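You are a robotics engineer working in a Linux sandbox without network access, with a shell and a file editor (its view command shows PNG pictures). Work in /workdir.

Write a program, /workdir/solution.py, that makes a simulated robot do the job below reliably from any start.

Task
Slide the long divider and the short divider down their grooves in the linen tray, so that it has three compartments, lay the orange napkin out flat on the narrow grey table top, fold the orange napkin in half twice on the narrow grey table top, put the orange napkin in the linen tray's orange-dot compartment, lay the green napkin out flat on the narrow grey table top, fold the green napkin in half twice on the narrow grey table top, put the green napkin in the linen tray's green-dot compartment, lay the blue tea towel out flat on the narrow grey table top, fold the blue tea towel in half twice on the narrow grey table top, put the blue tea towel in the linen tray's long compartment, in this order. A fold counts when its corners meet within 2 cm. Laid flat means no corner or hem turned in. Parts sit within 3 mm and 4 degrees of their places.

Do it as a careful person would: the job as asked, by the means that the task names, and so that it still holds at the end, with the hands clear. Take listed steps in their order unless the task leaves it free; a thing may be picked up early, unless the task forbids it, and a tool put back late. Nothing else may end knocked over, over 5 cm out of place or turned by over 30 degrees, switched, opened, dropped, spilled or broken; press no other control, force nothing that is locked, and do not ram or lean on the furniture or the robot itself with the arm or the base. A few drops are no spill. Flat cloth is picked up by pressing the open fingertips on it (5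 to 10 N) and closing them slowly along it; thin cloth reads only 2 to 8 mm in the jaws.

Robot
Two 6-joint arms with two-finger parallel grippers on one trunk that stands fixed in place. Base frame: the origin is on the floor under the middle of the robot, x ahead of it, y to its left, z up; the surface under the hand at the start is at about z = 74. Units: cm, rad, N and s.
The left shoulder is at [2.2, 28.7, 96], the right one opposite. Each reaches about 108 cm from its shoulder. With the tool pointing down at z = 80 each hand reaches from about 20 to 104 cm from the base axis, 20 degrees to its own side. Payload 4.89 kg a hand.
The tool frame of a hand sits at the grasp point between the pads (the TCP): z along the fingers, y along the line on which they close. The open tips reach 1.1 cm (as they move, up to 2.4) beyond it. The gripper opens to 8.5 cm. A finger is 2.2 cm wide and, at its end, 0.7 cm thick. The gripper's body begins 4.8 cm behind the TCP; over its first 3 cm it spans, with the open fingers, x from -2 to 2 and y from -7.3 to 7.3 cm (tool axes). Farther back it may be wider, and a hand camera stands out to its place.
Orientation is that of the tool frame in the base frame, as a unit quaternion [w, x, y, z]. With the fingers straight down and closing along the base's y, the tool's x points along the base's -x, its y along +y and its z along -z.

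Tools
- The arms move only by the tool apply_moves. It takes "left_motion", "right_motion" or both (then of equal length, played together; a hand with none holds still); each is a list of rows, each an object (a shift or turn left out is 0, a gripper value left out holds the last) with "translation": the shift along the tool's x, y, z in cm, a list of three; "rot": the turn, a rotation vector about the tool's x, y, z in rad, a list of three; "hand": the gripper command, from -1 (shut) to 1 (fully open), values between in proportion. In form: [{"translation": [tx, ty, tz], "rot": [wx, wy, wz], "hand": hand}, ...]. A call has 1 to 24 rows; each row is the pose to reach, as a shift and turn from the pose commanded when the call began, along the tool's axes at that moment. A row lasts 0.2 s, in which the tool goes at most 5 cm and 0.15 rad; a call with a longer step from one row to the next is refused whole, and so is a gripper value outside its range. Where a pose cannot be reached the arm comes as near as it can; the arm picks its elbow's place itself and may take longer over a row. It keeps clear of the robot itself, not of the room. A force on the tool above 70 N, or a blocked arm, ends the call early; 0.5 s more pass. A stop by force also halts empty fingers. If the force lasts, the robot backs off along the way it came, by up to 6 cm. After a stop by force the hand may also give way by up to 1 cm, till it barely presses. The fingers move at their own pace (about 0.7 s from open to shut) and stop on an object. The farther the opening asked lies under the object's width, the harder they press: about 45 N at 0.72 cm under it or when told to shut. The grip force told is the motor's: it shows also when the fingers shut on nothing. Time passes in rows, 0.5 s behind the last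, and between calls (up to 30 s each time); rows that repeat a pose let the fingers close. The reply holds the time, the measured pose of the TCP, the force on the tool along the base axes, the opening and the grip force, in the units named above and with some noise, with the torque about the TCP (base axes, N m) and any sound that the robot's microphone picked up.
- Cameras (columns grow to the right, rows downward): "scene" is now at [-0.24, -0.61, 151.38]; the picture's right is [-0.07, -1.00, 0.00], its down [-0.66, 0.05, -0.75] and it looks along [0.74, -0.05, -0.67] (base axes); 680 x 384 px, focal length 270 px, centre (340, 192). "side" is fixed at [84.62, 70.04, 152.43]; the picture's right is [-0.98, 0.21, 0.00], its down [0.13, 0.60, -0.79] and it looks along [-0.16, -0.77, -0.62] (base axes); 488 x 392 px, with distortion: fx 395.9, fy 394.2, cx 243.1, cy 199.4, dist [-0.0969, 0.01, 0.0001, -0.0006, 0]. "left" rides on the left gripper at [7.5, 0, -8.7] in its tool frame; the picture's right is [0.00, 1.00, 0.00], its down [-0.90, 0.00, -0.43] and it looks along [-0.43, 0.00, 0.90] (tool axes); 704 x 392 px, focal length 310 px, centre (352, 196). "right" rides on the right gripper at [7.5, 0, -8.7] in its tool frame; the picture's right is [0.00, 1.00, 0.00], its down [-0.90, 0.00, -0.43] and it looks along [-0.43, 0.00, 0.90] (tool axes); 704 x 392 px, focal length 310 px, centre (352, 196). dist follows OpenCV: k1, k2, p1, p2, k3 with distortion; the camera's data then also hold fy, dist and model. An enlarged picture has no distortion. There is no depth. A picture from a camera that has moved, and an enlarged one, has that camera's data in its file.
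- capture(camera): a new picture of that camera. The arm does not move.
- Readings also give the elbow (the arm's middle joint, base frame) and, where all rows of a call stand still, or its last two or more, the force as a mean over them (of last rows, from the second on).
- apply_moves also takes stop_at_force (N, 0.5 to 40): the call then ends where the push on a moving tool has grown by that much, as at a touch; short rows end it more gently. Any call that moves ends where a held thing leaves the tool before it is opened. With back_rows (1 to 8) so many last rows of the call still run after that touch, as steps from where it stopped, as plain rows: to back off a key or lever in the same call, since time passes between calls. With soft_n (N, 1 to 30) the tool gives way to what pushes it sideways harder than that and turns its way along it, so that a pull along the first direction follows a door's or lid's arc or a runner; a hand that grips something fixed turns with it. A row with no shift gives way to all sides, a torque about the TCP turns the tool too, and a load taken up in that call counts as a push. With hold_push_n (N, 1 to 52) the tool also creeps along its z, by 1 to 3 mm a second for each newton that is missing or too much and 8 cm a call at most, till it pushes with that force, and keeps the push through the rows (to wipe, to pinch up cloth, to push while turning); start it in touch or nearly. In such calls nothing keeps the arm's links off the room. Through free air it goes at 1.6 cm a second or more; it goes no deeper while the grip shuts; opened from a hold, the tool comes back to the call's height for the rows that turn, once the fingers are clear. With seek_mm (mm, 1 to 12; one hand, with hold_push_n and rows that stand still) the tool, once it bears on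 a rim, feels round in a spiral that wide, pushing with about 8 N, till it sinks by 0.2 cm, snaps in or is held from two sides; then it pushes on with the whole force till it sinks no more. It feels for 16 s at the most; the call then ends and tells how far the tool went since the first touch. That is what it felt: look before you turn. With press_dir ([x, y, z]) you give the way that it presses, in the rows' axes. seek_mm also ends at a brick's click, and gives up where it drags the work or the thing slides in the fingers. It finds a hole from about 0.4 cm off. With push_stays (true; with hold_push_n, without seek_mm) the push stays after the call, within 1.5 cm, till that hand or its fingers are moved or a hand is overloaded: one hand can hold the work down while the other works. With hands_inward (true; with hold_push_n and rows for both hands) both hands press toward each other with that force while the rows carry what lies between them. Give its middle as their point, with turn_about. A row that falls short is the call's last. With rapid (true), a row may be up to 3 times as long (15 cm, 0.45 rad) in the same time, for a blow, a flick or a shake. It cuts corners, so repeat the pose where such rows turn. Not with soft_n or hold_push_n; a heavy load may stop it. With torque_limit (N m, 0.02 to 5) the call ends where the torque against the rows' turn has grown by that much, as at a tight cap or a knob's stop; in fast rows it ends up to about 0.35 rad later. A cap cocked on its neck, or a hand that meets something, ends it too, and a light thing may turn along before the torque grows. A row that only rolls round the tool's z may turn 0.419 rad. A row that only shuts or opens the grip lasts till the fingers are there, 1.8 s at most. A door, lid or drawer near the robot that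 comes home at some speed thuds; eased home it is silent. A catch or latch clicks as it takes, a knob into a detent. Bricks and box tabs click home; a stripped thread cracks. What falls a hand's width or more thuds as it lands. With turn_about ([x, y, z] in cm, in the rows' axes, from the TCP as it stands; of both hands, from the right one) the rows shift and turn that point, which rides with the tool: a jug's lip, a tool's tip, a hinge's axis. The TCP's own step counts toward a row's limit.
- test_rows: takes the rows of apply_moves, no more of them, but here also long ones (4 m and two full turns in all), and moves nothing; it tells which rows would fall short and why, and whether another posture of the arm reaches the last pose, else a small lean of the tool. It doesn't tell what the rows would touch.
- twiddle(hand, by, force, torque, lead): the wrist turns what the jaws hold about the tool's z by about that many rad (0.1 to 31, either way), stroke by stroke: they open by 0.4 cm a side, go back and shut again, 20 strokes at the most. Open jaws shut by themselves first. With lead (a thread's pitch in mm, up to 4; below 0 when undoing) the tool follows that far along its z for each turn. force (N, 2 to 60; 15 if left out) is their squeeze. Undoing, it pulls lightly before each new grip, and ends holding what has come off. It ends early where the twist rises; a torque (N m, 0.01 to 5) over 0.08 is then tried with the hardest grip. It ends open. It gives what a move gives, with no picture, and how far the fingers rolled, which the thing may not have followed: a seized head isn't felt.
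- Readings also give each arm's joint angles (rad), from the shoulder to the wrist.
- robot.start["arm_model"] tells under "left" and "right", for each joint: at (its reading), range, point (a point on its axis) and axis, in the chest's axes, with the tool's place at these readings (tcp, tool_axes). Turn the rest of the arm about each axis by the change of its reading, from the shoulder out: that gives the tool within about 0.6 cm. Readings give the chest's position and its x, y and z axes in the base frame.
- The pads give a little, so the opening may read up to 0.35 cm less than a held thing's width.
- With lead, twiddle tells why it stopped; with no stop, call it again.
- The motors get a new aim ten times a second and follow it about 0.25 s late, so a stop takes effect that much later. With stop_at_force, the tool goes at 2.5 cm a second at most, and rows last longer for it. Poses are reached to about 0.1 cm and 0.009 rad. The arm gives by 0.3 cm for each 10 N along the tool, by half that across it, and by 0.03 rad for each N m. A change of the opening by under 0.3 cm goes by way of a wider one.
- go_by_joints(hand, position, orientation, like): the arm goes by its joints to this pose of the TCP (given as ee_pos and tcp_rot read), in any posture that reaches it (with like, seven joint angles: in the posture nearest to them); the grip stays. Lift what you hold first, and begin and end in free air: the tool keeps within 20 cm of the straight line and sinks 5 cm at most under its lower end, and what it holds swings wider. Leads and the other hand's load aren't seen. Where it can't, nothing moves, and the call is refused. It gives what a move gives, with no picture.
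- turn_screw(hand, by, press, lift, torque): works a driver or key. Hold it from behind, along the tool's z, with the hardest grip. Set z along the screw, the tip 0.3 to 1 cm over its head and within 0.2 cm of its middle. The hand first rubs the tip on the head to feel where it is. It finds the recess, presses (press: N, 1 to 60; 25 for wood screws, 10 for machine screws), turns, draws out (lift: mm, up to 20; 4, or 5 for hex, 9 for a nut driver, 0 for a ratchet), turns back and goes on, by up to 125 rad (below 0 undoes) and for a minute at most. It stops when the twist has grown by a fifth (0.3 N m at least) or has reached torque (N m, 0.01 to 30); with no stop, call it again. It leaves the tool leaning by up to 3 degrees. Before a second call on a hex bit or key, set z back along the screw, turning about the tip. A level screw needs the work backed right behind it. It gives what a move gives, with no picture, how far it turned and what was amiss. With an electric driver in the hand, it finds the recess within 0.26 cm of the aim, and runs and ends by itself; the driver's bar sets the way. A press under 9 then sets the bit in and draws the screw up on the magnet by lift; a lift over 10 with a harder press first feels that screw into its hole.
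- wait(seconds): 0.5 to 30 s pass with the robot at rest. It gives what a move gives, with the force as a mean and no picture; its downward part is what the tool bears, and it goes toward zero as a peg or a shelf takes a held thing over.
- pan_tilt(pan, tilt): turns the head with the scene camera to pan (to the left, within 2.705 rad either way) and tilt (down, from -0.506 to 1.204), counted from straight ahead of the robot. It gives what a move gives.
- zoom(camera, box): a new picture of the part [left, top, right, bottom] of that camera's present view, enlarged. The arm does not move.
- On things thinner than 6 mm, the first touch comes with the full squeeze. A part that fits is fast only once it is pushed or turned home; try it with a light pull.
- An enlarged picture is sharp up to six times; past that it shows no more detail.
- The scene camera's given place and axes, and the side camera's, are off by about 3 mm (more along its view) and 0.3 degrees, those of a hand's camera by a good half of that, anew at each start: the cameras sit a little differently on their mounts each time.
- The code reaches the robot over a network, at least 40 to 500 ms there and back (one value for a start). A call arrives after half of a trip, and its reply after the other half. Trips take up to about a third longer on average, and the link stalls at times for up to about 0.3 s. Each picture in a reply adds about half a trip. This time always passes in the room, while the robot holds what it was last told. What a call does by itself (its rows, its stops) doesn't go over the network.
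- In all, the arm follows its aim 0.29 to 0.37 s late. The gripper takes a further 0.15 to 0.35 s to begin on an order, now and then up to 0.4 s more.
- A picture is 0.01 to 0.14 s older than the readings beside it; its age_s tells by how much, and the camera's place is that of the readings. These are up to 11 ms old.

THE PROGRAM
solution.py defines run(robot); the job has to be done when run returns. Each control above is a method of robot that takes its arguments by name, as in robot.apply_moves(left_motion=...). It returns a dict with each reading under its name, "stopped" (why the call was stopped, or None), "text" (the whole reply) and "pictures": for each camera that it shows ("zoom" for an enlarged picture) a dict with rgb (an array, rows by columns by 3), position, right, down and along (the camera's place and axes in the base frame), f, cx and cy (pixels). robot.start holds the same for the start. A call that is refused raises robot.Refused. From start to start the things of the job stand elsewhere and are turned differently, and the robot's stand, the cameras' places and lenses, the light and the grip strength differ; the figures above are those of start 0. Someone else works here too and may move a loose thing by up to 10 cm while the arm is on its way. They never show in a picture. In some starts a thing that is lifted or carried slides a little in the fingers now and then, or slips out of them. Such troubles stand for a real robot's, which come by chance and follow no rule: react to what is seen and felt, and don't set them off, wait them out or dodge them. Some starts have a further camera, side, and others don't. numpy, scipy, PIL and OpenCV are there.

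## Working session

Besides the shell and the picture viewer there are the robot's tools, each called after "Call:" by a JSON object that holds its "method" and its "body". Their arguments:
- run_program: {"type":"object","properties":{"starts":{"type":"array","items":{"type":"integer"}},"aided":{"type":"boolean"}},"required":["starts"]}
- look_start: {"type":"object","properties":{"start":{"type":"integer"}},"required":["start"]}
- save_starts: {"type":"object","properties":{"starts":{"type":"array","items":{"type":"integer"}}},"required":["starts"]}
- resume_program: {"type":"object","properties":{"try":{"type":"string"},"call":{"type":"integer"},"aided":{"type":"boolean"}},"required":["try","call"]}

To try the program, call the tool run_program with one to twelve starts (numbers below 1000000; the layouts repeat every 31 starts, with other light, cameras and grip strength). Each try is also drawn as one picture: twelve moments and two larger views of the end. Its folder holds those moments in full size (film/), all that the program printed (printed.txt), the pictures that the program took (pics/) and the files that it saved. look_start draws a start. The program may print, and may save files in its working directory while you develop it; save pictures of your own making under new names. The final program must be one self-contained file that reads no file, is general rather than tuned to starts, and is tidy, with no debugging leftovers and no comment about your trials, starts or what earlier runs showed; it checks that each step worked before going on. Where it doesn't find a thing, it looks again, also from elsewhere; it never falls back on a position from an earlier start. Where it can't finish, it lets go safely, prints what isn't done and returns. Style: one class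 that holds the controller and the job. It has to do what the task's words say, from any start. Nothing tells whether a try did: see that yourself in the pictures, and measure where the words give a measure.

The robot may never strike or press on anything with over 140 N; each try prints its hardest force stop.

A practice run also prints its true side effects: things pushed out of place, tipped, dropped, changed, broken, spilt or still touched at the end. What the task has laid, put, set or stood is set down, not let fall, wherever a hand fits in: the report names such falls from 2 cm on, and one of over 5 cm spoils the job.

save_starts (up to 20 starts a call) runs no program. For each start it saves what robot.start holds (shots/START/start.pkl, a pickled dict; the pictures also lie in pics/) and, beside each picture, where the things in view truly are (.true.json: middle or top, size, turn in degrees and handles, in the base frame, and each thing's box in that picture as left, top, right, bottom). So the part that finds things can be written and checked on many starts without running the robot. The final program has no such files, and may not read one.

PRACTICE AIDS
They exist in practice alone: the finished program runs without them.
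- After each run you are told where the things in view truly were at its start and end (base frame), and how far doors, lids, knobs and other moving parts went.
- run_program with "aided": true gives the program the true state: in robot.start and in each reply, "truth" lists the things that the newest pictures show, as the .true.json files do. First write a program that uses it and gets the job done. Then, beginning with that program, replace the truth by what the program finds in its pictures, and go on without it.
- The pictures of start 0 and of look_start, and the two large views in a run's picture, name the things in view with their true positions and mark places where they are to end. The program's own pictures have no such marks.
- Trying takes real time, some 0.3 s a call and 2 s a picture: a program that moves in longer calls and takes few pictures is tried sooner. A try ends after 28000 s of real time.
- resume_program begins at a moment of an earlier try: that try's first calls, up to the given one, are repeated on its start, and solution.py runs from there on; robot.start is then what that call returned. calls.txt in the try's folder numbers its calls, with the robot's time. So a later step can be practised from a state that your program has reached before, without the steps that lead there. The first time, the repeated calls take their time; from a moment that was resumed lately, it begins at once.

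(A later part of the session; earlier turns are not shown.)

Call:
{"method": "run_program", "body": {"starts": [0,1,2,3,4,8,13,14,16,5,6,11], "aided": true}}

```text
start 0: the program ran to its end; ended at 125 s after 84 calls; force stops 0; side effects: none; picture: runs/022_start0/film.png
truly, at the start (base frame, cm): linen tray middle [81.7, -57.0, 76.5], turned -89.0 degrees; long divider middle [66.7, -13.8, 76.9], turned 1.0 degrees; short divider middle [70.4, -13.7, 76.9], turned 1.0 degrees; orange napkin middle [85.6, -17.9, 76.0]; narrow grey table top top [83.3, -27.0, 74.0], turned -90.0 degrees; linen tray's orange-dot compartment top [90.5, -47.4, 74.6], turned -89.0 degrees; green napkin middle [74.5, 22.8, 75.8]; linen tray's green-dot compartment top [72.6, -47.7, 74.6], turned -89.0 degrees; blue tea towel middle [88.2, 5.3, 76.0]; linen tray's long compartment top [81.9, -66.1, 74.6], turned -89.0 degrees; divider stand middle [68.7, -13.7, 74.8], turned 1.0 degrees
truly, at the end (base frame, cm): linen tray middle [81.7, -57.0, 76.5], turned -89.0 degrees; long divider middle [81.7, -56.3, 77.0], turned -89.0 degrees; short divider middle [81.5, -47.5, 77.0], turned -179.0 degrees; orange napkin middle [85.6, -17.9, 76.0]; narrow grey table top top [83.3, -27.0, 74.0], turned -90.0 degrees; linen tray's orange-dot compartment top [90.5, -47.4, 74.6], turned -89.0 degrees; green napkin middle [74.5, 22.8, 75.8]; linen tray's green-dot compartment top [72.6, -47.7, 74.6], turned -89.0 degrees; blue tea towel middle [88.2, 5.3, 76.0]; linen tray's long compartment top [81.9, -66.0, 74.6], turned -89.0 degrees; divider stand middle [68.6, -13.7, 74.8], turned 1.0 degrees

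start 1: the program ran to its end; ended at 180 s after 141 calls; force stops 0; side effects: none; picture: runs/022_start1/film.png
truly, at the start (base frame, cm): linen tray middle [83.5, -62.6, 76.5], turned 96.0 degrees; long divider middle [67.0, -8.7, 76.9], turned -1.0 degrees; short divider middle [70.7, -8.8, 76.9], turned -1.0 degrees; orange napkin middle [81.4, -20.6, 75.9]; narrow grey table top top [83.3, -27.0, 74.0], turned -90.0 degrees; linen tray's orange-dot compartment top [75.5, -72.9, 74.6], turned 96.0 degrees; green napkin middle [74.5, 22.8, 75.8]; linen tray's green-dot compartment top [93.3, -71.1, 74.6], turned 96.0 degrees; blue tea towel middle [88.2, 5.3, 76.0]; linen tray's long compartment top [82.6, -53.6, 74.6], turned 96.0 degrees; divider stand middle [69.0, -8.8, 74.8], turned -1.0 degrees; door middle [5.0, -97.2, 99.9], turned to 0.0 degrees (shut 0.0, open 100.0)
truly, at the end (base frame, cm): linen tray middle [83.5, -62.6, 76.5], turned 96.0 degrees; long divider middle [83.5, -63.2, 77.0], turned 96.0 degrees; short divider middle [84.3, -71.8, 77.0], turned -174.0 degrees; orange napkin middle [81.4, -20.6, 75.9]; narrow grey table top top [83.3, -27.0, 74.0], turned -90.0 degrees; linen tray's orange-dot compartment top [75.5, -72.9, 74.6], turned 96.0 degrees; green napkin middle [74.5, 22.8, 75.8]; linen tray's green-dot compartment top [93.3, -71.1, 74.6], turned 96.0 degrees; blue tea towel middle [88.2, 5.3, 76.0]; linen tray's long compartment top [82.6, -53.6, 74.6], turned 96.0 degrees; divider stand middle [69.0, -8.8, 74.8], turned -2.0 degrees
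truly, parts that move: door turns from 0 (shut) to 100 (open) degrees: 0 at the start, 0 to 0 on the way, 0 at the end

start 2: the program ran to its end; ended at 185 s after 118 calls; force stops 0; side effects: none; picture: runs/022_start2/film.png
truly, at the start (base frame, cm): linen tray middle [82.7, -57.8, 76.5], turned -90.0 degrees; long divider middle [64.6, -12.7, 76.9], turned 1.0 degrees; short divider middle [68.3, -12.6, 76.9], turned 1.0 degrees; orange napkin middle [83.9, -18.2, 75.7]; narrow grey table top top [83.3, -27.0, 74.0], turned -90.0 degrees; linen tray's orange-dot compartment top [91.6, -48.3, 74.6], turned -90.0 degrees; green napkin middle [74.5, 22.8, 75.8]; linen tray's green-dot compartment top [73.7, -48.4, 74.6], turned -90.0 degrees; blue tea towel middle [88.2, 5.3, 76.0]; linen tray's long compartment top [82.7, -66.8, 74.6], turned -90.0 degrees; divider stand middle [66.6, -12.7, 74.8], turned 1.0 degrees
truly, at the end (base frame, cm): linen tray middle [82.7, -57.8, 76.5], turned -90.0 degrees; long divider middle [82.8, -57.1, 77.0], turned -90.0 degrees; short divider middle [82.7, -48.3, 77.0], turned -179.0 degrees; orange napkin middle [83.9, -18.2, 75.7]; narrow grey table top top [83.3, -27.0, 74.0], turned -90.0 degrees; linen tray's orange-dot compartment top [91.6, -48.3, 74.6], turned -90.0 degrees; green napkin middle [74.5, 22.8, 75.8]; linen tray's green-dot compartment top [73.7, -48.4, 74.6], turned -90.0 degrees; blue tea towel middle [88.2, 5.3, 76.0]; linen tray's long compartment top [82.8, -66.8, 74.6], turned -90.0 degrees; divider stand middle [66.8, -12.7, 74.8], turned 1.0 degrees

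start 3: the program ran to its end; ended at 135 s after 101 calls; force stops 0; side effects: none; picture: runs/022_start3/film.png
truly, at the start (base frame, cm): linen tray middle [82.7, -62.4, 76.5], turned 81.0 degrees; long divider middle [70.4, -7.8, 76.9], turned -5.0 degrees; short divider middle [74.1, -8.1, 76.9], turned -5.0 degrees; orange napkin middle [82.8, -18.2, 76.0]; narrow grey table top top [83.3, -27.0, 74.0], turned -90.0 degrees; linen tray's orange-dot compartment top [72.4, -70.3, 74.6], turned 81.0 degrees; green napkin middle [74.5, 22.8, 75.8]; linen tray's green-dot compartment top [90.1, -73.1, 74.6], turned 81.0 degrees; blue tea towel middle [88.2, 5.3, 76.0]; linen tray's long compartment top [84.1, -53.4, 74.6], turned 81.0 degrees; divider stand middle [72.4, -8.0, 74.8], turned -5.0 degrees
truly, at the end (base frame, cm): linen tray middle [82.7, -62.4, 76.5], turned 81.0 degrees; long divider middle [82.6, -63.1, 77.0], turned 81.0 degrees; short divider middle [80.8, -7.5, 74.9], turned 87.0 degrees; orange napkin middle [82.9, -18.3, 75.8]; narrow grey table top top [83.3, -27.0, 74.0], turned -90.0 degrees; linen tray's orange-dot compartment top [72.4, -70.3, 74.6], turned 81.0 degrees; green napkin middle [74.5, 22.8, 75.8]; linen tray's green-dot compartment top [90.1, -73.1, 74.6], turned 81.0 degrees; blue tea towel middle [88.4, 5.4, 75.9]; linen tray's long compartment top [84.1, -53.4, 74.6], turned 81.0 degrees; divider stand middle [72.2, -8.0, 74.8], turned -5.0 degrees

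start 4: the program ran to its end; ended at 127 s after 84 calls; force stops 0; side effects: none; picture: runs/022_start4/film.png
truly, at the start (base frame, cm): linen tray middle [81.3, -57.6, 76.5], turned -89.0 degrees; long divider middle [66.3, -10.3, 76.9], turned -13.0 degrees; short divider middle [69.9, -11.1, 76.9], turned -13.0 degrees; orange napkin middle [87.8, -17.8, 76.0]; narrow grey table top top [83.3, -27.0, 74.0], turned -90.0 degrees; linen tray's orange-dot compartment top [90.1, -48.0, 74.6], turned -89.0 degrees; green napkin middle [74.5, 22.8, 75.8]; linen tray's green-dot compartment top [72.2, -48.2, 74.6], turned -89.0 degrees; blue tea towel middle [88.2, 5.3, 76.0]; linen tray's long compartment top [81.4, -66.6, 74.6], turned -89.0 degrees; divider stand middle [68.3, -10.7, 74.8], turned -13.0 degrees
truly, at the end (base frame, cm): linen tray middle [81.3, -57.6, 76.5], turned -89.0 degrees; long divider middle [81.2, -56.8, 77.0], turned -89.0 degrees; short divider middle [81.1, -48.1, 77.0], turned -179.0 degrees; orange napkin middle [87.8, -17.8, 76.0]; narrow grey table top top [83.3, -27.0, 74.0], turned -90.0 degrees; linen tray's orange-dot compartment top [90.1, -48.0, 74.6], turned -89.0 degrees; green napkin middle [74.5, 22.8, 75.8]; linen tray's green-dot compartment top [72.2, -48.2, 74.6], turned -89.0 degrees; blue tea towel middle [88.2, 5.3, 76.0]; linen tray's long compartment top [81.4, -66.6, 74.6], turned -89.0 degrees; divider stand middle [68.2, -10.7, 74.8], turned -13.0 degrees

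start 8: the program ran to its end; ended at 135 s after 82 calls; force stops 0; side effects: none; picture: runs/022_start8/film.png
truly, at the start (base frame, cm): linen tray middle [81.3, -58.1, 76.5], turned -91.0 degrees; long divider middle [67.2, -8.1, 76.9], turned 15.0 degrees; short divider middle [70.8, -7.2, 76.9], turned 15.0 degrees; orange napkin middle [87.3, -16.0, 76.0]; narrow grey table top top [83.3, -27.0, 74.0], turned -90.0 degrees; linen tray's orange-dot compartment top [90.4, -48.8, 74.6], turned -91.0 degrees; green napkin middle [74.5, 22.8, 75.8]; linen tray's green-dot compartment top [72.5, -48.6, 74.6], turned -91.0 degrees; blue tea towel middle [88.2, 5.3, 76.0]; linen tray's long compartment top [81.2, -67.2, 74.6], turned -91.0 degrees; divider stand middle [69.1, -7.6, 74.8], turned 15.0 degrees
truly, at the end (base frame, cm): linen tray middle [81.3, -58.1, 76.5], turned -91.0 degrees; long divider middle [81.2, -57.4, 77.0], turned -91.0 degrees; short divider middle [81.4, -48.7, 77.0], turned 179.0 degrees; orange napkin middle [87.3, -16.0, 76.0]; narrow grey table top top [83.3, -27.0, 74.0], turned -90.0 degrees; linen tray's orange-dot compartment top [90.4, -48.7, 74.6], turned -91.0 degrees; green napkin middle [74.5, 22.8, 75.8]; linen tray's green-dot compartment top [72.5, -48.6, 74.6], turned -91.0 degrees; blue tea towel middle [88.2, 5.3, 76.0]; linen tray's long compartment top [81.2, -67.1, 74.6], turned -91.0 degrees; divider stand middle [69.3, -7.6, 74.8], turned 15.0 degrees

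start 13: the program ran to its end; ended at 158 s after 118 calls; force stops 0; side effects: none; picture: runs/022_start13/film.png
truly, at the start (base frame, cm): linen tray middle [82.3, -59.2, 76.5], turned -91.0 degrees; long divider middle [68.9, -8.9, 76.9], turned -12.0 degrees; short divider middle [72.5, -9.6, 76.9], turned -12.0 degrees; orange napkin middle [90.7, -20.1, 75.9]; narrow grey table top top [83.3, -27.0, 74.0], turned -90.0 degrees; linen tray's orange-dot compartment top [91.4, -49.9, 74.6], turned -91.0 degrees; green napkin middle [74.5, 22.8, 75.8]; linen tray's green-dot compartment top [73.5, -49.6, 74.6], turned -91.0 degrees; blue tea towel middle [88.2, 5.3, 76.0]; linen tray's long compartment top [82.1, -68.3, 74.6], turned -91.0 degrees; divider stand middle [70.8, -9.3, 74.8], turned -12.0 degrees
truly, at the end (base frame, cm): linen tray middle [82.3, -59.2, 76.5], turned -91.0 degrees; long divider middle [82.4, -58.5, 77.0], turned -91.0 degrees; short divider middle [82.5, -49.9, 77.0], turned 179.0 degrees; orange napkin middle [90.7, -20.1, 75.9]; narrow grey table top top [83.3, -27.0, 74.0], turned -90.0 degrees; linen tray's orange-dot compartment top [91.4, -49.9, 74.6], turned -91.0 degrees; green napkin middle [74.5, 22.8, 75.8]; linen tray's green-dot compartment top [73.5, -49.6, 74.6], turned -91.0 degrees; blue tea towel middle [88.2, 5.3, 76.0]; linen tray's long compartment top [82.1, -68.3, 74.6], turned -91.0 degrees; divider stand middle [70.9, -9.3, 74.8], turned -12.0 degrees

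start 14: the program ran to its end; ended at 231 s after 182 calls; force stops 0; side effects: none; picture: runs/022_start14/film.png
truly, at the start (base frame, cm): linen tray middle [83.1, -60.2, 76.5], turned -174.0 degrees; long divider middle [66.5, -19.1, 76.9], turned -7.0 degrees; short divider middle [70.2, -19.6, 76.9], turned -7.0 degrees; orange napkin middle [82.4, -20.7, 75.9]; narrow grey table top top [83.3, -27.0, 74.0], turned -90.0 degrees; linen tray's orange-dot compartment top [93.4, -68.1, 74.6], turned -174.0 degrees; green napkin middle [74.5, 22.8, 75.8]; linen tray's green-dot compartment top [91.7, -50.3, 74.6], turned -174.0 degrees; blue tea towel middle [88.2, 5.3, 76.0]; linen tray's long compartment top [74.1, -61.1, 74.6], turned -174.0 degrees; divider stand middle [68.5, -19.4, 74.8], turned -7.0 degrees
truly, at the end (base frame, cm): linen tray middle [83.5, -60.1, 76.5], turned -174.0 degrees; long divider middle [81.4, -60.4, 77.0], turned 6.0 degrees; short divider middle [91.8, -59.1, 77.0], turned -86.0 degrees; orange napkin middle [82.4, -20.7, 75.9]; narrow grey table top top [83.3, -27.0, 74.0], turned -90.0 degrees; linen tray's orange-dot compartment top [93.8, -68.1, 74.6], turned -174.0 degrees; green napkin middle [74.5, 22.8, 75.8]; linen tray's green-dot compartment top [92.0, -50.3, 74.6], turned -174.0 degrees; blue tea towel middle [88.2, 5.3, 76.0]; linen tray's long compartment top [74.5, -61.0, 74.6], turned -174.0 degrees; divider stand middle [68.6, -19.4, 74.8], turned -8.0 degrees

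start 16: the program ran to its end; ended at 263 s after 180 calls; force stops 0; side effects: none; picture: runs/022_start16/film.png
truly, at the start (base frame, cm): linen tray middle [82.5, -59.1, 76.5], turned -94.0 degrees; long divider middle [66.5, -14.3, 76.9], turned -2.0 degrees; short divider middle [70.2, -14.4, 76.9], turned -2.0 degrees; orange napkin middle [83.2, -17.8, 75.9]; narrow grey table top top [83.3, -27.0, 74.0], turned -90.0 degrees; linen tray's orange-dot compartment top [92.0, -50.2, 74.6], turned -94.0 degrees; green napkin middle [74.5, 22.8, 75.8]; linen tray's green-dot compartment top [74.1, -49.1, 74.6], turned -94.0 degrees; blue tea towel middle [88.2, 5.3, 76.0]; linen tray's long compartment top [81.9, -68.1, 74.6], turned -94.0 degrees; divider stand middle [68.5, -14.3, 74.8], turned -2.0 degrees
truly, at the end (base frame, cm): linen tray middle [82.5, -59.1, 76.5], turned -94.0 degrees; long divider middle [82.6, -58.5, 77.0], turned -94.0 degrees; short divider middle [83.1, -49.6, 77.0], turned 177.0 degrees; orange napkin middle [83.2, -17.8, 75.9]; narrow grey table top top [83.3, -27.0, 74.0], turned -90.0 degrees; linen tray's orange-dot compartment top [92.0, -50.2, 74.6], turned -94.0 degrees; green napkin middle [74.5, 22.8, 75.8]; linen tray's green-dot compartment top [74.1, -49.1, 74.6], turned -94.0 degrees; blue tea towel middle [88.2, 5.3, 76.0]; linen tray's long compartment top [81.9, -68.1, 74.6], turned -94.0 degrees; divider stand middle [68.7, -14.3, 74.8], turned -3.0 degrees

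start 5: the program ran to its end; ended at 146 s after 94 calls; force stops 0; side effects: none; picture: runs/022_start5/film.png
truly, at the start (base frame, cm): linen tray middle [82.3, -64.7, 76.5], turned -95.0 degrees; long divider middle [67.4, -23.4, 76.9], turned 0.0 degrees; short divider middle [71.1, -23.4, 76.9], turned 0.0 degrees; orange napkin middle [81.1, -32.7, 76.0]; narrow grey table top top [83.3, -32.0, 74.0], turned -90.0 degrees; linen tray's orange-dot compartment top [92.0, -56.1, 74.6], turned -95.0 degrees; green napkin middle [74.5, 17.8, 75.8]; linen tray's green-dot compartment top [74.2, -54.5, 74.6], turned -95.0 degrees; blue tea towel middle [88.2, 0.3, 76.0]; linen tray's long compartment top [81.5, -73.7, 74.6], turned -95.0 degrees; divider stand middle [69.4, -23.4, 74.8], turned 0.0 degrees
truly, at the end (base frame, cm): linen tray middle [82.3, -64.7, 76.5], turned -95.0 degrees; long divider middle [82.4, -64.0, 77.0], turned -95.0 degrees; short divider middle [83.2, -55.3, 77.0], turned 175.0 degrees; orange napkin middle [81.1, -32.7, 76.0]; narrow grey table top top [83.3, -32.0, 74.0], turned -90.0 degrees; linen tray's orange-dot compartment top [92.0, -56.1, 74.6], turned -95.0 degrees; green napkin middle [74.5, 17.8, 75.8]; linen tray's green-dot compartment top [74.2, -54.5, 74.6], turned -95.0 degrees; blue tea towel middle [88.2, 0.3, 76.0]; linen tray's long compartment top [81.5, -73.7, 74.6], turned -95.0 degrees; divider stand middle [69.5, -23.3, 74.8], turned -1.0 degrees

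start 6: the program ran to its end; ended at 154 s after 80 calls; force stops 0; side effects: none; picture: runs/022_start6/film.png
truly, at the start (base frame, cm): linen tray middle [84.8, -63.9, 76.5], turned -99.0 degrees; long divider middle [70.0, -11.7, 76.9], turned 8.0 degrees; short divider middle [73.6, -11.2, 76.9], turned 8.0 degrees; orange napkin middle [83.1, -22.5, 75.9]; narrow grey table top top [83.3, -32.0, 74.0], turned -90.0 degrees; linen tray's orange-dot compartment top [95.2, -56.0, 74.6], turned -99.0 degrees; green napkin middle [74.5, 17.8, 75.8]; linen tray's green-dot compartment top [77.5, -53.1, 74.6], turned -99.0 degrees; blue tea towel middle [88.2, 0.3, 76.0]; linen tray's long compartment top [83.3, -72.8, 74.6], turned -99.0 degrees; divider stand middle [71.9, -11.4, 74.8], turned 8.0 degrees
truly, at the end (base frame, cm): linen tray middle [84.8, -63.9, 76.5], turned -99.0 degrees; long divider middle [84.9, -63.2, 77.0], turned -99.0 degrees; short divider middle [86.4, -54.7, 77.0], turned 170.0 degrees; orange napkin middle [83.1, -22.5, 75.9]; narrow grey table top top [83.3, -32.0, 74.0], turned -90.0 degrees; linen tray's orange-dot compartment top [95.2, -56.1, 74.6], turned -99.0 degrees; green napkin middle [74.5, 17.8, 75.8]; linen tray's green-dot compartment top [77.5, -53.1, 74.6], turned -99.0 degrees; blue tea towel middle [88.2, 0.3, 76.0]; linen tray's long compartment top [83.3, -72.8, 74.6], turned -99.0 degrees; divider stand middle [71.8, -11.5, 74.8], turned 8.0 degrees

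start 11: the program ran to its end; ended at 134 s after 98 calls; force stops 0; side effects: none; picture: runs/022_start11/film.png
truly, at the start (base frame, cm): linen tray middle [83.8, -66.3, 76.5], turned -6.0 degrees; long divider middle [65.1, -16.9, 76.9], turned -2.0 degrees; short divider middle [68.8, -17.1, 76.9], turned -2.0 degrees; orange napkin middle [90.2, -26.9, 76.0]; narrow grey table top top [83.3, -32.0, 74.0], turned -90.0 degrees; linen tray's orange-dot compartment top [75.3, -56.4, 74.6], turned -6.0 degrees; green napkin middle [74.5, 17.8, 75.8]; linen tray's green-dot compartment top [73.4, -74.2, 74.6], turned -6.0 degrees; blue tea towel middle [88.2, 0.3, 76.0]; linen tray's long compartment top [92.8, -67.3, 74.6], turned -6.0 degrees; divider stand middle [67.1, -17.0, 74.8], turned -2.0 degrees
truly, at the end (base frame, cm): linen tray middle [83.8, -66.3, 76.5], turned -6.0 degrees; long divider middle [83.1, -66.3, 77.0], turned -6.0 degrees; short divider middle [74.5, -65.4, 77.0], turned -96.0 degrees; orange napkin middle [90.2, -26.9, 76.0]; narrow grey table top top [83.3, -32.0, 74.0], turned -90.0 degrees; linen tray's orange-dot compartment top [75.3, -56.4, 74.6], turned -6.0 degrees; green napkin middle [74.5, 17.8, 75.8]; linen tray's green-dot compartment top [73.4, -74.2, 74.6], turned -6.0 degrees; blue tea towel middle [88.2, 0.3, 76.0]; linen tray's long compartment top [92.8, -67.3, 74.6], turned -6.0 degrees; divider stand middle [67.0, -17.0, 74.8], turned -3.0 degrees
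```

```bash
cd /workdir; for s in 0 1 2 3 4 8 13 14 16 5 6 11; do echo "== $s"; grep -E " divider |PROBE|settled|down|home|SOUND|err|TRUTH|Error|Trouble" runs/022_start$s/log.txt | sed -E 's/^ *[0-9.]+ +[0-9]+ c[0-9]+ p[0-9]+ //; s/TRUTH \[\[\[[^]]*\][^]]*\],/TRUTH/' | cut -c1-100 ; done
```

```text
== 0
err [0, 0, 0, 0] 2.4
divider [67.04, -13.77, 0.02] [0.59, 35.1] 35.11 1.0
settled [0.02, -0.01, -0.01, -0.07, 0.02, -0.0] 0.0
PROBE None
down [-0.02, -0.03, 0.39, -0.0, 0.0, -0.0] [0.5, 1.0, -0.7] [-0.02, -0.02, 0.04]
home [-0.02, -0.02, -0.01, -0.0, 0.0, -0.0] [-1.4, 0.4, 0.7]
TRUTH [[81.7, -56.3, 77.0], -89.0, 0]]
divider [70.31, -13.71, 3.16] [0.59, 17.31] 17.31 0.98
settled [-0.05, 0.05, 0.97, -0.0, -0.06, 0.05] 0.8
PROBE None
down [0.05, 0.08, 0.41, -0.0, -0.01, 0.0] [-0.6, 0.1, -0.3] [0.01, 0.0, 0.0]
home [0.07, 0.11, 0.0, -0.0, -0.01, 0.0] [0.3, 0.4, 1.2]
TRUTH [[81.5, -47.5, 77.0], -179.0, 0]]
== 1
err [0, 0, 0, 0] 3.4
divider [67.34, -8.59, 3.11] [0.6, 35.05] 35.05 1.0
settled [-0.03, 0.05, 0.01, -0.07, 0.0, -0.07] 0.0
PROBE [-0.22, 0.29, -0.02]
settled [0.0, -0.04, -0.04, 0.07, 0.0, -0.07] 0.0
PROBE [-0.23, -0.18, -0.08]
settled [0.0, -0.02, 0.03, 0.1, -0.0, 0.03] 0.0
PROBE [-0.47, -0.2, 0.01]
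settled [0.05, -0.03, -0.07, -0.04, -0.0, 0.03] 0.0
PROBE None
down [-0.19, -0.11, 0.44, 0.0, 0.0, 0.0] [1.4, 1.0, -0.4] [0.0, -0.04, 0.13]
home [-0.19, -0.08, -0.02, -0.0, -0.0, -0.0] [0.5, 1.1, 0.3]
TRUTH [[83.5, -63.3, 77.0], 96.0, 0]]
divider [70.66, -8.68, 3.11] [0.6, 17.27] 17.27 1.0
settled [0.0, -0.04, -0.06, -0.03, 0.01, 0.03] 0.0
PROBE None
down [-0.01, -0.01, 0.4, -0.0, -0.0, 0.0] [1.0, 0.1, -0.8] [0.02, -0.01, 0.06]
home [-0.02, 0.01, -0.0, -0.0, 0.0, -0.0] [-0.3, 1.0, 1.4]
TRUTH [[84.3, -71.8, 77.0], -174.0, 0]]
== 2
err [0.25, 0, 0, 0] 3.4
divider [64.96, -12.59, 0.01] [0.59, 35.06] 35.06 1.0
settled [0.02, -0.02, 0.76, -0.03, 0.05, 0.03] 0.6
PROBE [-1.05, -0.16, -0.01]
settled [0.11, 0.08, -0.06, -0.06, -0.0, 0.11] 0.0
PROBE [0.46, 0.17, 0.02]
settled [0.04, -0.01, 1.2, -0.03, 0.07, -0.07] 1.0
PROBE None
down [-0.1, -0.03, 0.44, 0.0, -0.02, -0.0] [1.2, -0.1, -0.7] [-0.01, 0.17, -0.01]
home [-0.11, -0.04, -0.14, 0.0, -0.01, -0.0] [0.1, -0.2, -0.5]
TRUTH [[82.8, -57.1, 77.0], -90.0, 0]]
divider [68.44, -12.62, 3.14] [0.59, 17.27] 17.27 1.0
settled [0.03, -0.03, 1.17, 0.0, 0.0, -0.05] 1.0
PROBE [-0.05, -0.14, 0.08]
settled [-0.04, -0.03, 0.75, 0.01, 0.0, -0.02] 0.6
PROBE None
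down [0.01, 0.08, 0.42, 0.01, 0.0, -0.0] [0.4, 0.3, -1.0] [-0.02, -0.03, -0.03]
home [-0.0, 0.18, -0.03, 0.01, 0.0, -0.0] [0.2, -0.8, 0.6]
TRUTH [[82.7, -48.3, 77.0], -179.0, 0]]
== 3
err [-0.25, 0, 0, 0] 2.4
divider [70.69, -7.82, 3.05] [0.6, 35.0] 34.99 1.0
settled [0.05, -0.05, -0.05, -0.03, 0.07, -0.14] 0.0
PROBE [-0.39, 0.14, 0.09]
settled [0.06, -0.1, -0.06, -0.06, 0.05, 0.07] 0.0
PROBE [-0.28, -0.19, 0.1]
settled [0.0, 0.02, 1.19, 0.02, 0.02, 0.04] 1.0
PROBE [-0.34, 0.14, -0.04]
settled [0.04, -0.0, 0.55, 0.02, 0.04, -0.07] 0.4
PROBE None
down [0.16, -0.05, 0.37, 0.01, 0.0, -0.0] [0.2, 0.4, -1.1] [0.04, 0.01, 0.01]
home [0.16, -0.05, 0.01, 0.01, 0.01, -0.0] [0.3, -0.4, 0.4]
TRUTH [[82.6, -63.1, 77.0], 81.0, 0]]
divider [74.08, -8.14, 3.05] [1.14, 17.18] 17.21 0.82
    b.fit_divider(d,views,err)
    raise Trouble(stopped)
<run_path>.Trouble: stopped in row 1 (right hand): the held thing left the tool; the commanded pose 
== 4
err [0, 0, 0, 0] 3.4
divider [66.58, -10.36, 2.92] [0.6, 35.08] 35.08 1.0
settled [0.01, -0.02, 0.0, -0.06, -0.01, -0.07] 0.0
PROBE None
down [-0.01, 0.03, 0.41, -0.0, 0.0, -0.0] [-0.7, -0.5, 0.1] [-0.01, -0.05, 0.0]
home [-0.02, 0.0, -0.01, -0.0, -0.0, -0.0] [0.1, -0.1, 0.6]
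TRUTH [[81.2, -56.8, 77.0], -89.0, 0]]
divider [69.82, -11.1, 2.92] [1.13, 17.27] 17.31 0.86
settled [-0.0, 0.01, 0.99, 0.01, -0.0, 0.0] 0.8
PROBE None
down [0.07, 0.05, 0.58, -0.0, 0.0, -0.0] [1.2, -0.1, 4.3] [-0.04, -0.02, -0.02]
home [0.1, 0.05, 0.54, 0.0, 0.0, -0.0] [0.3, 0.5, 0.1]
TRUTH [[81.1, -48.1, 77.0], -179.0, 0]]
== 8
err [0, 0, 0, 0] 3.4
divider [67.44, -8.03, 0.26] [0.59, 35.07] 35.07 0.98
settled [0.1, 0.01, -0.05, -0.01, 0.01, -0.0] 0.0
PROBE None
down [-0.03, 0.06, 0.4, -0.0, -0.0, -0.0] [0.4, -0.7, -0.4] [-0.02, -0.04, 0.11]
home [-0.01, 0.05, 0.01, -0.0, 0.0, -0.0] [-0.3, -0.3, 1.1]
TRUTH [[81.3, -57.4, 77.0], -91.0, 0]]
divider [70.83, -7.17, 0.26] [1.13, 17.26] 17.29 0.86
settled [0.02, 0.01, 1.21, 0.02, 0.01, 0.05] 1.0
PROBE None
down [-0.01, 0.0, 0.41, 0.0, 0.0, 0.01] [0.0, -0.4, -0.4] [-0.01, 0.03, -0.02]
home [-0.04, 0.0, -0.01, 0.0, 0.0, 0.01] [0.4, -0.3, 1.3]
TRUTH [[81.4, -48.7, 77.0], 179.0, 0]]
== 13
err [0, 0, 0, 0] 2.4
divider [69.2, -8.86, 2.93] [0.6, 35.05] 35.05 1.0
settled [0.0, -0.05, 0.02, -0.03, 0.0, 0.0] 0.0
PROBE [-0.53, 0.26, 0.02]
settled [-0.03, -0.04, 0.89, 0.0, -0.07, 0.0] 0.8
PROBE None
down [0.19, -0.06, 0.46, 0.0, -0.0, 0.0] [-0.8, 0.6, 0.0] [0.01, -0.07, 0.02]
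home [0.22, -0.06, -0.0, 0.0, -0.0, 0.0] [-1.1, 0.7, -1.2]
TRUTH [[82.4, -58.5, 77.0], -91.0, 0]]
divider [72.53, -9.57, 2.93] [0.59, 17.25] 17.25 0.95
settled [0.0, -0.02, 1.14, -0.03, -0.02, 0.0] 1.0
PROBE [-0.4, 0.15, 0.08]
settled [-0.05, 0.03, 1.34, -0.01, -0.03, -0.07] 1.2
PROBE [-0.39, 0.27, -0.01]
settled [0.01, -0.02, 1.12, -0.01, -0.02, 0.0] 1.0
PROBE None
down [-0.06, -0.18, 0.37, 0.01, -0.0, 0.0] [0.1, 0.4, -0.7] [0.02, 0.05, -0.02]
home [0.06, -0.25, -0.01, 0.01, -0.0, 0.0] [0.1, 0.1, 0.5]
TRUTH [[82.5, -49.9, 77.0], 179.0, 0]]
== 14
err [0, 0.3, 0, 0] 3.4
divider [66.83, -19.09, 3.01] [0.6, 35.01] 35.01 1.0
settled [-0.0, 0.05, 0.0, -0.06, -0.02, -0.05] 0.0
PROBE [-0.15, 0.25, 0.01]
settled [0.01, 0.01, 0.18, 0.03, 0.05, 0.03] 0.0
PROBE [-0.15, -0.18, -0.12]
settled [0.05, 0.02, 0.0, 0.05, 0.03, -0.1] 0.0
PROBE [0.41, 0.13, -0.05]
settled [-0.02, 0.04, 1.13, 0.03, 0.02, 0.1] 1.0
PROBE [0.91, 0.12, -0.01]
settled [0.02, -0.04, 0.2, 0.0, 0.06, 0.12] 0.0
PROBE [0.53, -0.05, -0.07]
settled [-0.01, 0.02, 1.05, 0.02, -0.01, -0.11] 1.2
PROBE [0.6, 0.01, -0.03]
settled [0.01, -0.04, 0.01, -0.07, 0.02, 0.04] 0.0
PROBE [0.58, 0.19, 0.0]
TRUTH [[84.3, -60.3, 81.2], -176.0, 0]]
divider [70.28, -19.54, 3.0] [1.21, 17.22] 17.27 0.84
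settled [-0.02, 0.02, 0.95, -0.04, -0.02, 0.0] 0.8
PROBE [0.9, -0.14, 0.01]
settled [-0.01, 0.01, 0.97, 0.05, 0.01, -0.01] 0.8
PROBE [0.33, -0.2, -0.02]
settled [-0.04, 0.01, 1.01, -0.02, 0.01, -0.01] 0.8
PROBE [0.37, -0.23, -0.03]
settled [0.03, -0.04, 1.19, -0.01, -0.07, 0.01] 1.0
PROBE [0.01, 0.07, -0.09]
settled [0.04, 0.0, 1.2, -0.02, -0.02, 0.01] 1.0
PROBE [0.11, -0.23, 0.03]
settled [-0.02, 0.0, 0.9, -0.03, -0.0, 0.0] 0.8
PROBE [-0.37, -0.13, 0.16]
settled [0.02, 0.04, 1.24, 0.03, 0.02, -0.05] 1.0
PROBE [-0.83, -0.14, -0.01]
TRUTH [[91.8, -59.1, 77.0], -86.0, 0]]
== 16
err [0, 0, 0.25, 0] 3.4
divider [66.88, -14.24, 3.1] [0.6, 34.97] 34.98 0.97
settled [0.04, -0.01, 0.02, 0.05, -0.01, -0.04] 0.0
PROBE [-0.07, -0.28, 0.03]
settled [-0.03, -0.04, 0.06, -0.06, 0.1, 0.06] 0.0
PROBE [-0.39, 0.14, -0.07]
settled [0.0, 0.01, 0.02, 0.08, -0.01, -0.0] 0.0
PROBE [-0.06, -0.23, 0.04]
settled [-0.04, 0.09, -0.03, 0.08, -0.08, -0.0] 0.0
PROBE [-0.21, -0.3, -0.02]
settled [-0.07, -0.04, 0.05, 0.07, -0.01, 0.03] 0.0
PROBE [-0.16, -0.27, 0.01]
settled [-0.04, -0.01, 1.02, -0.01, -0.04, -0.07] 0.8
PROBE [-0.64, 0.17, 0.03]
settled [-0.03, 0.04, 1.0, -0.01, -0.04, -0.04] 0.8
PROBE [-0.6, -0.13, 0.03]
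TRUTH [[82.5, -58.5, 77.0], -94.0, 0]]
divider [70.36, -14.36, 3.09] [0.61, 17.22] 17.21 1.0
settled [-0.05, 0.0, 1.24, -0.01, -0.01, 0.0] 1.0
PROBE [-0.38, 0.15, -0.12]
settled [0.0, -0.01, 1.18, 0.05, -0.02, 0.01] 1.0
PROBE None
down [0.03, -0.02, 0.41, -0.01, -0.0, 0.0] [-0.5, 0.0, 0.4] [0.03, -0.03, -0.09]
home [0.04, -0.02, 0.02, -0.01, -0.0, 0.0] [-0.3, 0.3, 1.4]
TRUTH [[83.1, -49.6, 77.0], 177.0, 0]]
== 5
err [0, 0, 0, 0.05] 2.4
divider [67.81, -23.22, -0.01] [0.59, 34.95] 34.95 0.99
settled [-0.11, -0.03, -0.05, -0.04, -0.02, -0.02] 0.0
PROBE None
down [0.03, 0.02, 0.52, 0.01, -0.01, 0.01] [1.3, 0.2, 2.5] [0.03, 0.46, 0.13]
home [-0.01, 0.04, -0.01, 0.01, -0.01, 0.01] [1.2, -0.3, 0.0]
TRUTH [[82.2, -64.0, 77.0], -95.0, 0]]
divider [71.23, -23.24, 3.13] [1.12, 17.17] 17.21 0.84
settled [-0.01, -0.03, 1.26, -0.03, -0.03, 0.04] 1.0
PROBE [0.17, 0.16, 0.07]
settled [-0.01, 0.01, 0.41, 0.04, -0.01, -0.01] 0.2
PROBE None
down [-0.07, -0.09, 0.47, 0.01, -0.0, 0.0] [-4.5, 0.5, 2.7] [0.22, 0.07, 0.29]
home [-0.06, -0.07, -0.03, 0.01, 0.0, 0.01] [-1.8, -0.4, 1.3]
TRUTH [[83.2, -55.3, 77.0], 175.0, 0]]
== 6
err [0, 0, 0, 0] 3.4
divider [70.22, -11.71, 0.14] [0.6, 35.04] 35.04 1.0
settled [0.01, 0.03, 0.79, 0.02, -0.04, 0.01] 0.6
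PROBE None
down [0.14, -0.07, 0.43, 0.0, -0.0, 0.0] [0.9, 3.7, 1.1] [0.05, -0.05, -0.05]
home [0.1, -0.04, -0.0, 0.0, -0.01, 0.0] [-0.2, 1.5, -1.4]
TRUTH [[85.0, -63.3, 77.0], -99.0, 0]]
divider [73.53, -11.33, 0.14] [0.6, 17.27] 17.26 1.0
settled [-0.0, -0.0, 0.86, -0.02, 0.04, 0.06] 0.6
PROBE None
down [0.05, 0.02, 1.47, -0.0, 0.01, -0.0] [-0.8, 1.0, 18.0] [0.01, 0.09, -0.04]
home [0.1, -0.03, -0.06, -0.0, 0.01, -0.0] [-1.6, 0.2, 17.0]
TRUTH [[86.4, -54.7, 77.0], 170.0, 0]]
== 11
err [0, 0, 0, 0] 3.4
divider [65.37, -16.87, 3.1] [0.59, 34.89] 34.89 0.95
settled [0.01, 0.01, -0.03, -0.04, -0.07, 0.1] 0.0
PROBE [-0.35, -0.2, 0.01]
settled [-0.05, -0.03, 0.11, -0.04, 0.05, 0.02] 0.0
PROBE None
down [0.01, 0.17, 0.4, 0.0, 0.0, -0.0] [0.4, 0.6, -0.5] [0.04, 0.0, -0.04]
home [0.05, 0.14, 0.02, 0.0, -0.0, -0.0] [-0.7, 0.6, 0.4]
TRUTH [[83.1, -66.2, 77.0], -6.0, 0]]
divider [68.72, -17.07, 3.09] [1.21, 17.1] 17.14 0.86
settled [0.02, -0.04, 1.3, 0.02, 0.03, -0.05] 1.2
PROBE None
down [0.18, -0.08, 0.38, 0.0, 0.0, -0.01] [0.8, -0.9, -0.4] [0.01, 0.0, -0.02]
home [0.16, -0.05, -0.02, 0.0, 0.0, -0.01] [-0.7, 0.6, 1.2]
TRUTH [[74.5, -65.4, 77.0], -96.0, 0]]
```

```bash
cd /workdir; tail -22 runs/022_start3/log.txt | cut -c1-200; tail -4 runs/022_start3/calls.txt; grep -E "held|step|PROBE" runs/022_start1/log.txt | sed -E 's/^ *[0-9.]+ +[0-9]+ c[0-9]+ p[0-9]+ //' | head -66 | paste - - | cut -c1-200
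```

```text
 106.5   197 c84 p5    step -1.12 [-0.4, 0.7, -1.2] -0.0 0.0
 107.5   199 c85 p5    step -1.27 [0.6, 0.5, 0.3] 0.01 -0.07
 107.5   199 c85 p5 PROBE None
 110.0   203 c86 p5 down [0.16, -0.05, 0.37, 0.01, 0.0, -0.0] [0.2, 0.4, -1.1] [0.04, 0.01, 0.01]
 111.4   206 c87 p5 home [0.16, -0.05, 0.01, 0.01, 0.01, -0.0] [0.3, -0.4, 0.4]
 116.1   213 c91 p6 tray True [82.73, -62.43, 1.41]
 116.1   213 c91 p6 TRUTH [[[82.7, -62.4, 76.5], 81.0, 0], [[82.6, -63.1, 77.0], 81.0, 0]]
 119.9   219 c93 p7 spot [73.75, -8.25, 3.03] 0.94
 123.2   224 c95 p8 divider [74.08, -8.14, 3.05] [1.14, 17.18] 17.21 0.82
 131.3   234 c98 p8 held right [73.9, -8.03, 76.9, 1.47, 0.0, 0.0] F [-0.16, -0.03, 0.03] gap 0.61 gf 18.9
 134.6   241 c101 p8    STOP stopped in row 1 (right hand): the held thing left the tool; the commanded pose is now the measured one
 134.6   241 c101 p8 Traceback (most recent call last):
  File "solution.py", line 1274, in run
    b.fit_divider(d,views,err)
    ~~~~~~~~~~~~~^^^^^^^^^^^^^
  File "solution.py", line 897, in fit_divider
    self.move(right=[shifted(aim, dz=11)])
    ~~~~~~~~~^^^^^^^^^^^^^^^^^^^^^^^^^^^^^
  File "solution.py", line 668, in move
    raise Trouble(stopped)
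<run_path>.Trouble: stopped in row 1 (right hand): the held thing left the tool; the commanded pose is now the measured one

98 131.3 s apply_moves
99 132.5 s apply_moves
100 133.8 s apply_moves
101 134.6 s apply_moves
held right [67.07, -12.47, 75.92, -1.6, -0.0, 0.0] F [0.1, -0.25, 0.0] gap 0.6 gf 30.9	   step 0.79 [1.2, 0.1, -1.1] 0.01 -0.03
   step 0.53 [-0.4, -0.6, 0.0] 0.0 0.02	   step 0.42 [0.5, 0.3, 0.1] 0.04 0.0
   step 0.28 [-0.3, -1.1, -0.2] 0.0 0.01	   step 0.16 [-1.2, -0.1, -1.0] 0.04 0.02
   step 0.02 [-0.7, 0.6, -1.0] 0.02 -0.01	   step -0.07 [-0.4, 0.0, -0.4] 0.02 0.0
   step -0.22 [1.9, 0.0, 0.9] 0.29 -0.02	PROBE [-0.22, 0.29, -0.02]
   step 0.74 [-0.1, 0.3, -0.3] -0.03 0.01	   step 0.51 [-0.1, 0.7, -1.1] -0.03 0.02
   step 0.41 [0.0, 0.6, -0.5] -0.01 -0.04	   step 0.28 [0.1, 0.3, -0.9] -0.04 -0.03
   step 0.12 [0.1, 0.2, -1.6] 0.04 -0.02	   step -0.08 [-0.5, -0.8, -1.2] -0.05 -0.03
   step -0.19 [-0.1, -0.4, 0.1] -0.05 0.0	   step -0.23 [-1.8, -1.0, 1.2] -0.18 -0.08
PROBE [-0.23, -0.18, -0.08]	   step 0.69 [-0.2, 0.8, -0.9] 0.01 -0.03
   step 0.6 [-0.2, 0.8, -0.6] -0.0 0.01	   step 0.45 [-0.6, -0.2, -0.8] 0.05 -0.01
   step 0.34 [0.5, 0.5, -1.9] 0.01 0.02	   step 0.11 [1.3, -0.4, -1.2] 0.04 0.01
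   step -0.03 [-0.3, 0.4, 0.1] 0.03 0.01	   step -0.15 [0.4, -0.3, -1.1] 0.02 0.03
   step -0.27 [-0.7, 0.2, -0.3] 0.01 -0.01	   step -0.38 [0.3, -0.5, 0.4] 0.06 -0.01
   step -0.47 [-2.5, -0.9, 1.7] -0.2 0.01	PROBE [-0.47, -0.2, 0.01]
   step 0.78 [1.0, 1.2, -0.4] -0.02 0.02	   step 0.65 [0.4, -0.3, -0.7] -0.03 0.03
   step 0.4 [0.2, -0.4, -0.8] 0.02 0.03	   step 0.27 [0.5, 0.3, -1.1] 0.0 -0.03
   step 0.15 [0.1, -0.6, -0.1] 0.01 -0.03	   step 0.03 [0.3, 0.6, -1.2] 0.01 0.03
   step -0.09 [0.3, 0.9, -1.0] 0.0 0.0	   step -0.19 [-0.6, 0.9, -0.9] -0.04 0.05
   step -0.4 [0.4, 1.1, -0.5] -0.08 0.1	   step -0.66 [-0.6, 1.4, -0.2] 0.02 0.14
   step -0.67 [0.2, 1.4, 0.0] -0.04 0.13	   step -0.84 [0.1, 1.6, 0.0] -0.07 0.17
   step -1.09 [-0.1, 0.4, -0.1] -0.1 0.18	   step -1.21 [0.2, 0.8, -0.1] 0.0 0.15
PROBE None	held right [70.75, -8.69, 75.98, 1.54, 0.0, -0.01] F [0.04, 0.21, 0.26] gap 0.6 gf 30.1
   step 0.73 [0.1, 0.3, -0.7] 0.05 -0.03	   step 0.62 [0.9, -0.5, -0.1] -0.01 -0.01
   step 0.42 [-0.9, 0.3, -0.2] 0.0 -0.02	   step 0.31 [-1.3, -0.4, -0.3] -0.01 -0.04
   step 0.12 [-0.2, -0.5, -0.2] 0.02 0.0	   step 0.05 [0.0, -0.7, -0.5] 0.09 0.02
   step -0.16 [0.6, -0.6, 0.3] 0.0 -0.01	   step -0.29 [0.1, -0.3, 0.1] -0.03 -0.05
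   step -0.41 [-0.4, -0.1, -0.8] 0.02 0.02	   step -0.53 [-0.6, -0.5, -0.9] 0.01 -0.01
   step -0.64 [-0.7, -0.2, 0.0] 0.04 -0.01	   step -0.83 [0.5, 0.0, -0.1] -0.01 0.03
   step -0.95 [-0.2, 0.5, -0.1] -0.01 0.05	   step -1.09 [1.3, 0.3, 1.2] -0.04 0.14
   step -1.24 [1.0, -0.4, 0.0] -0.03 0.06	PROBE None
```

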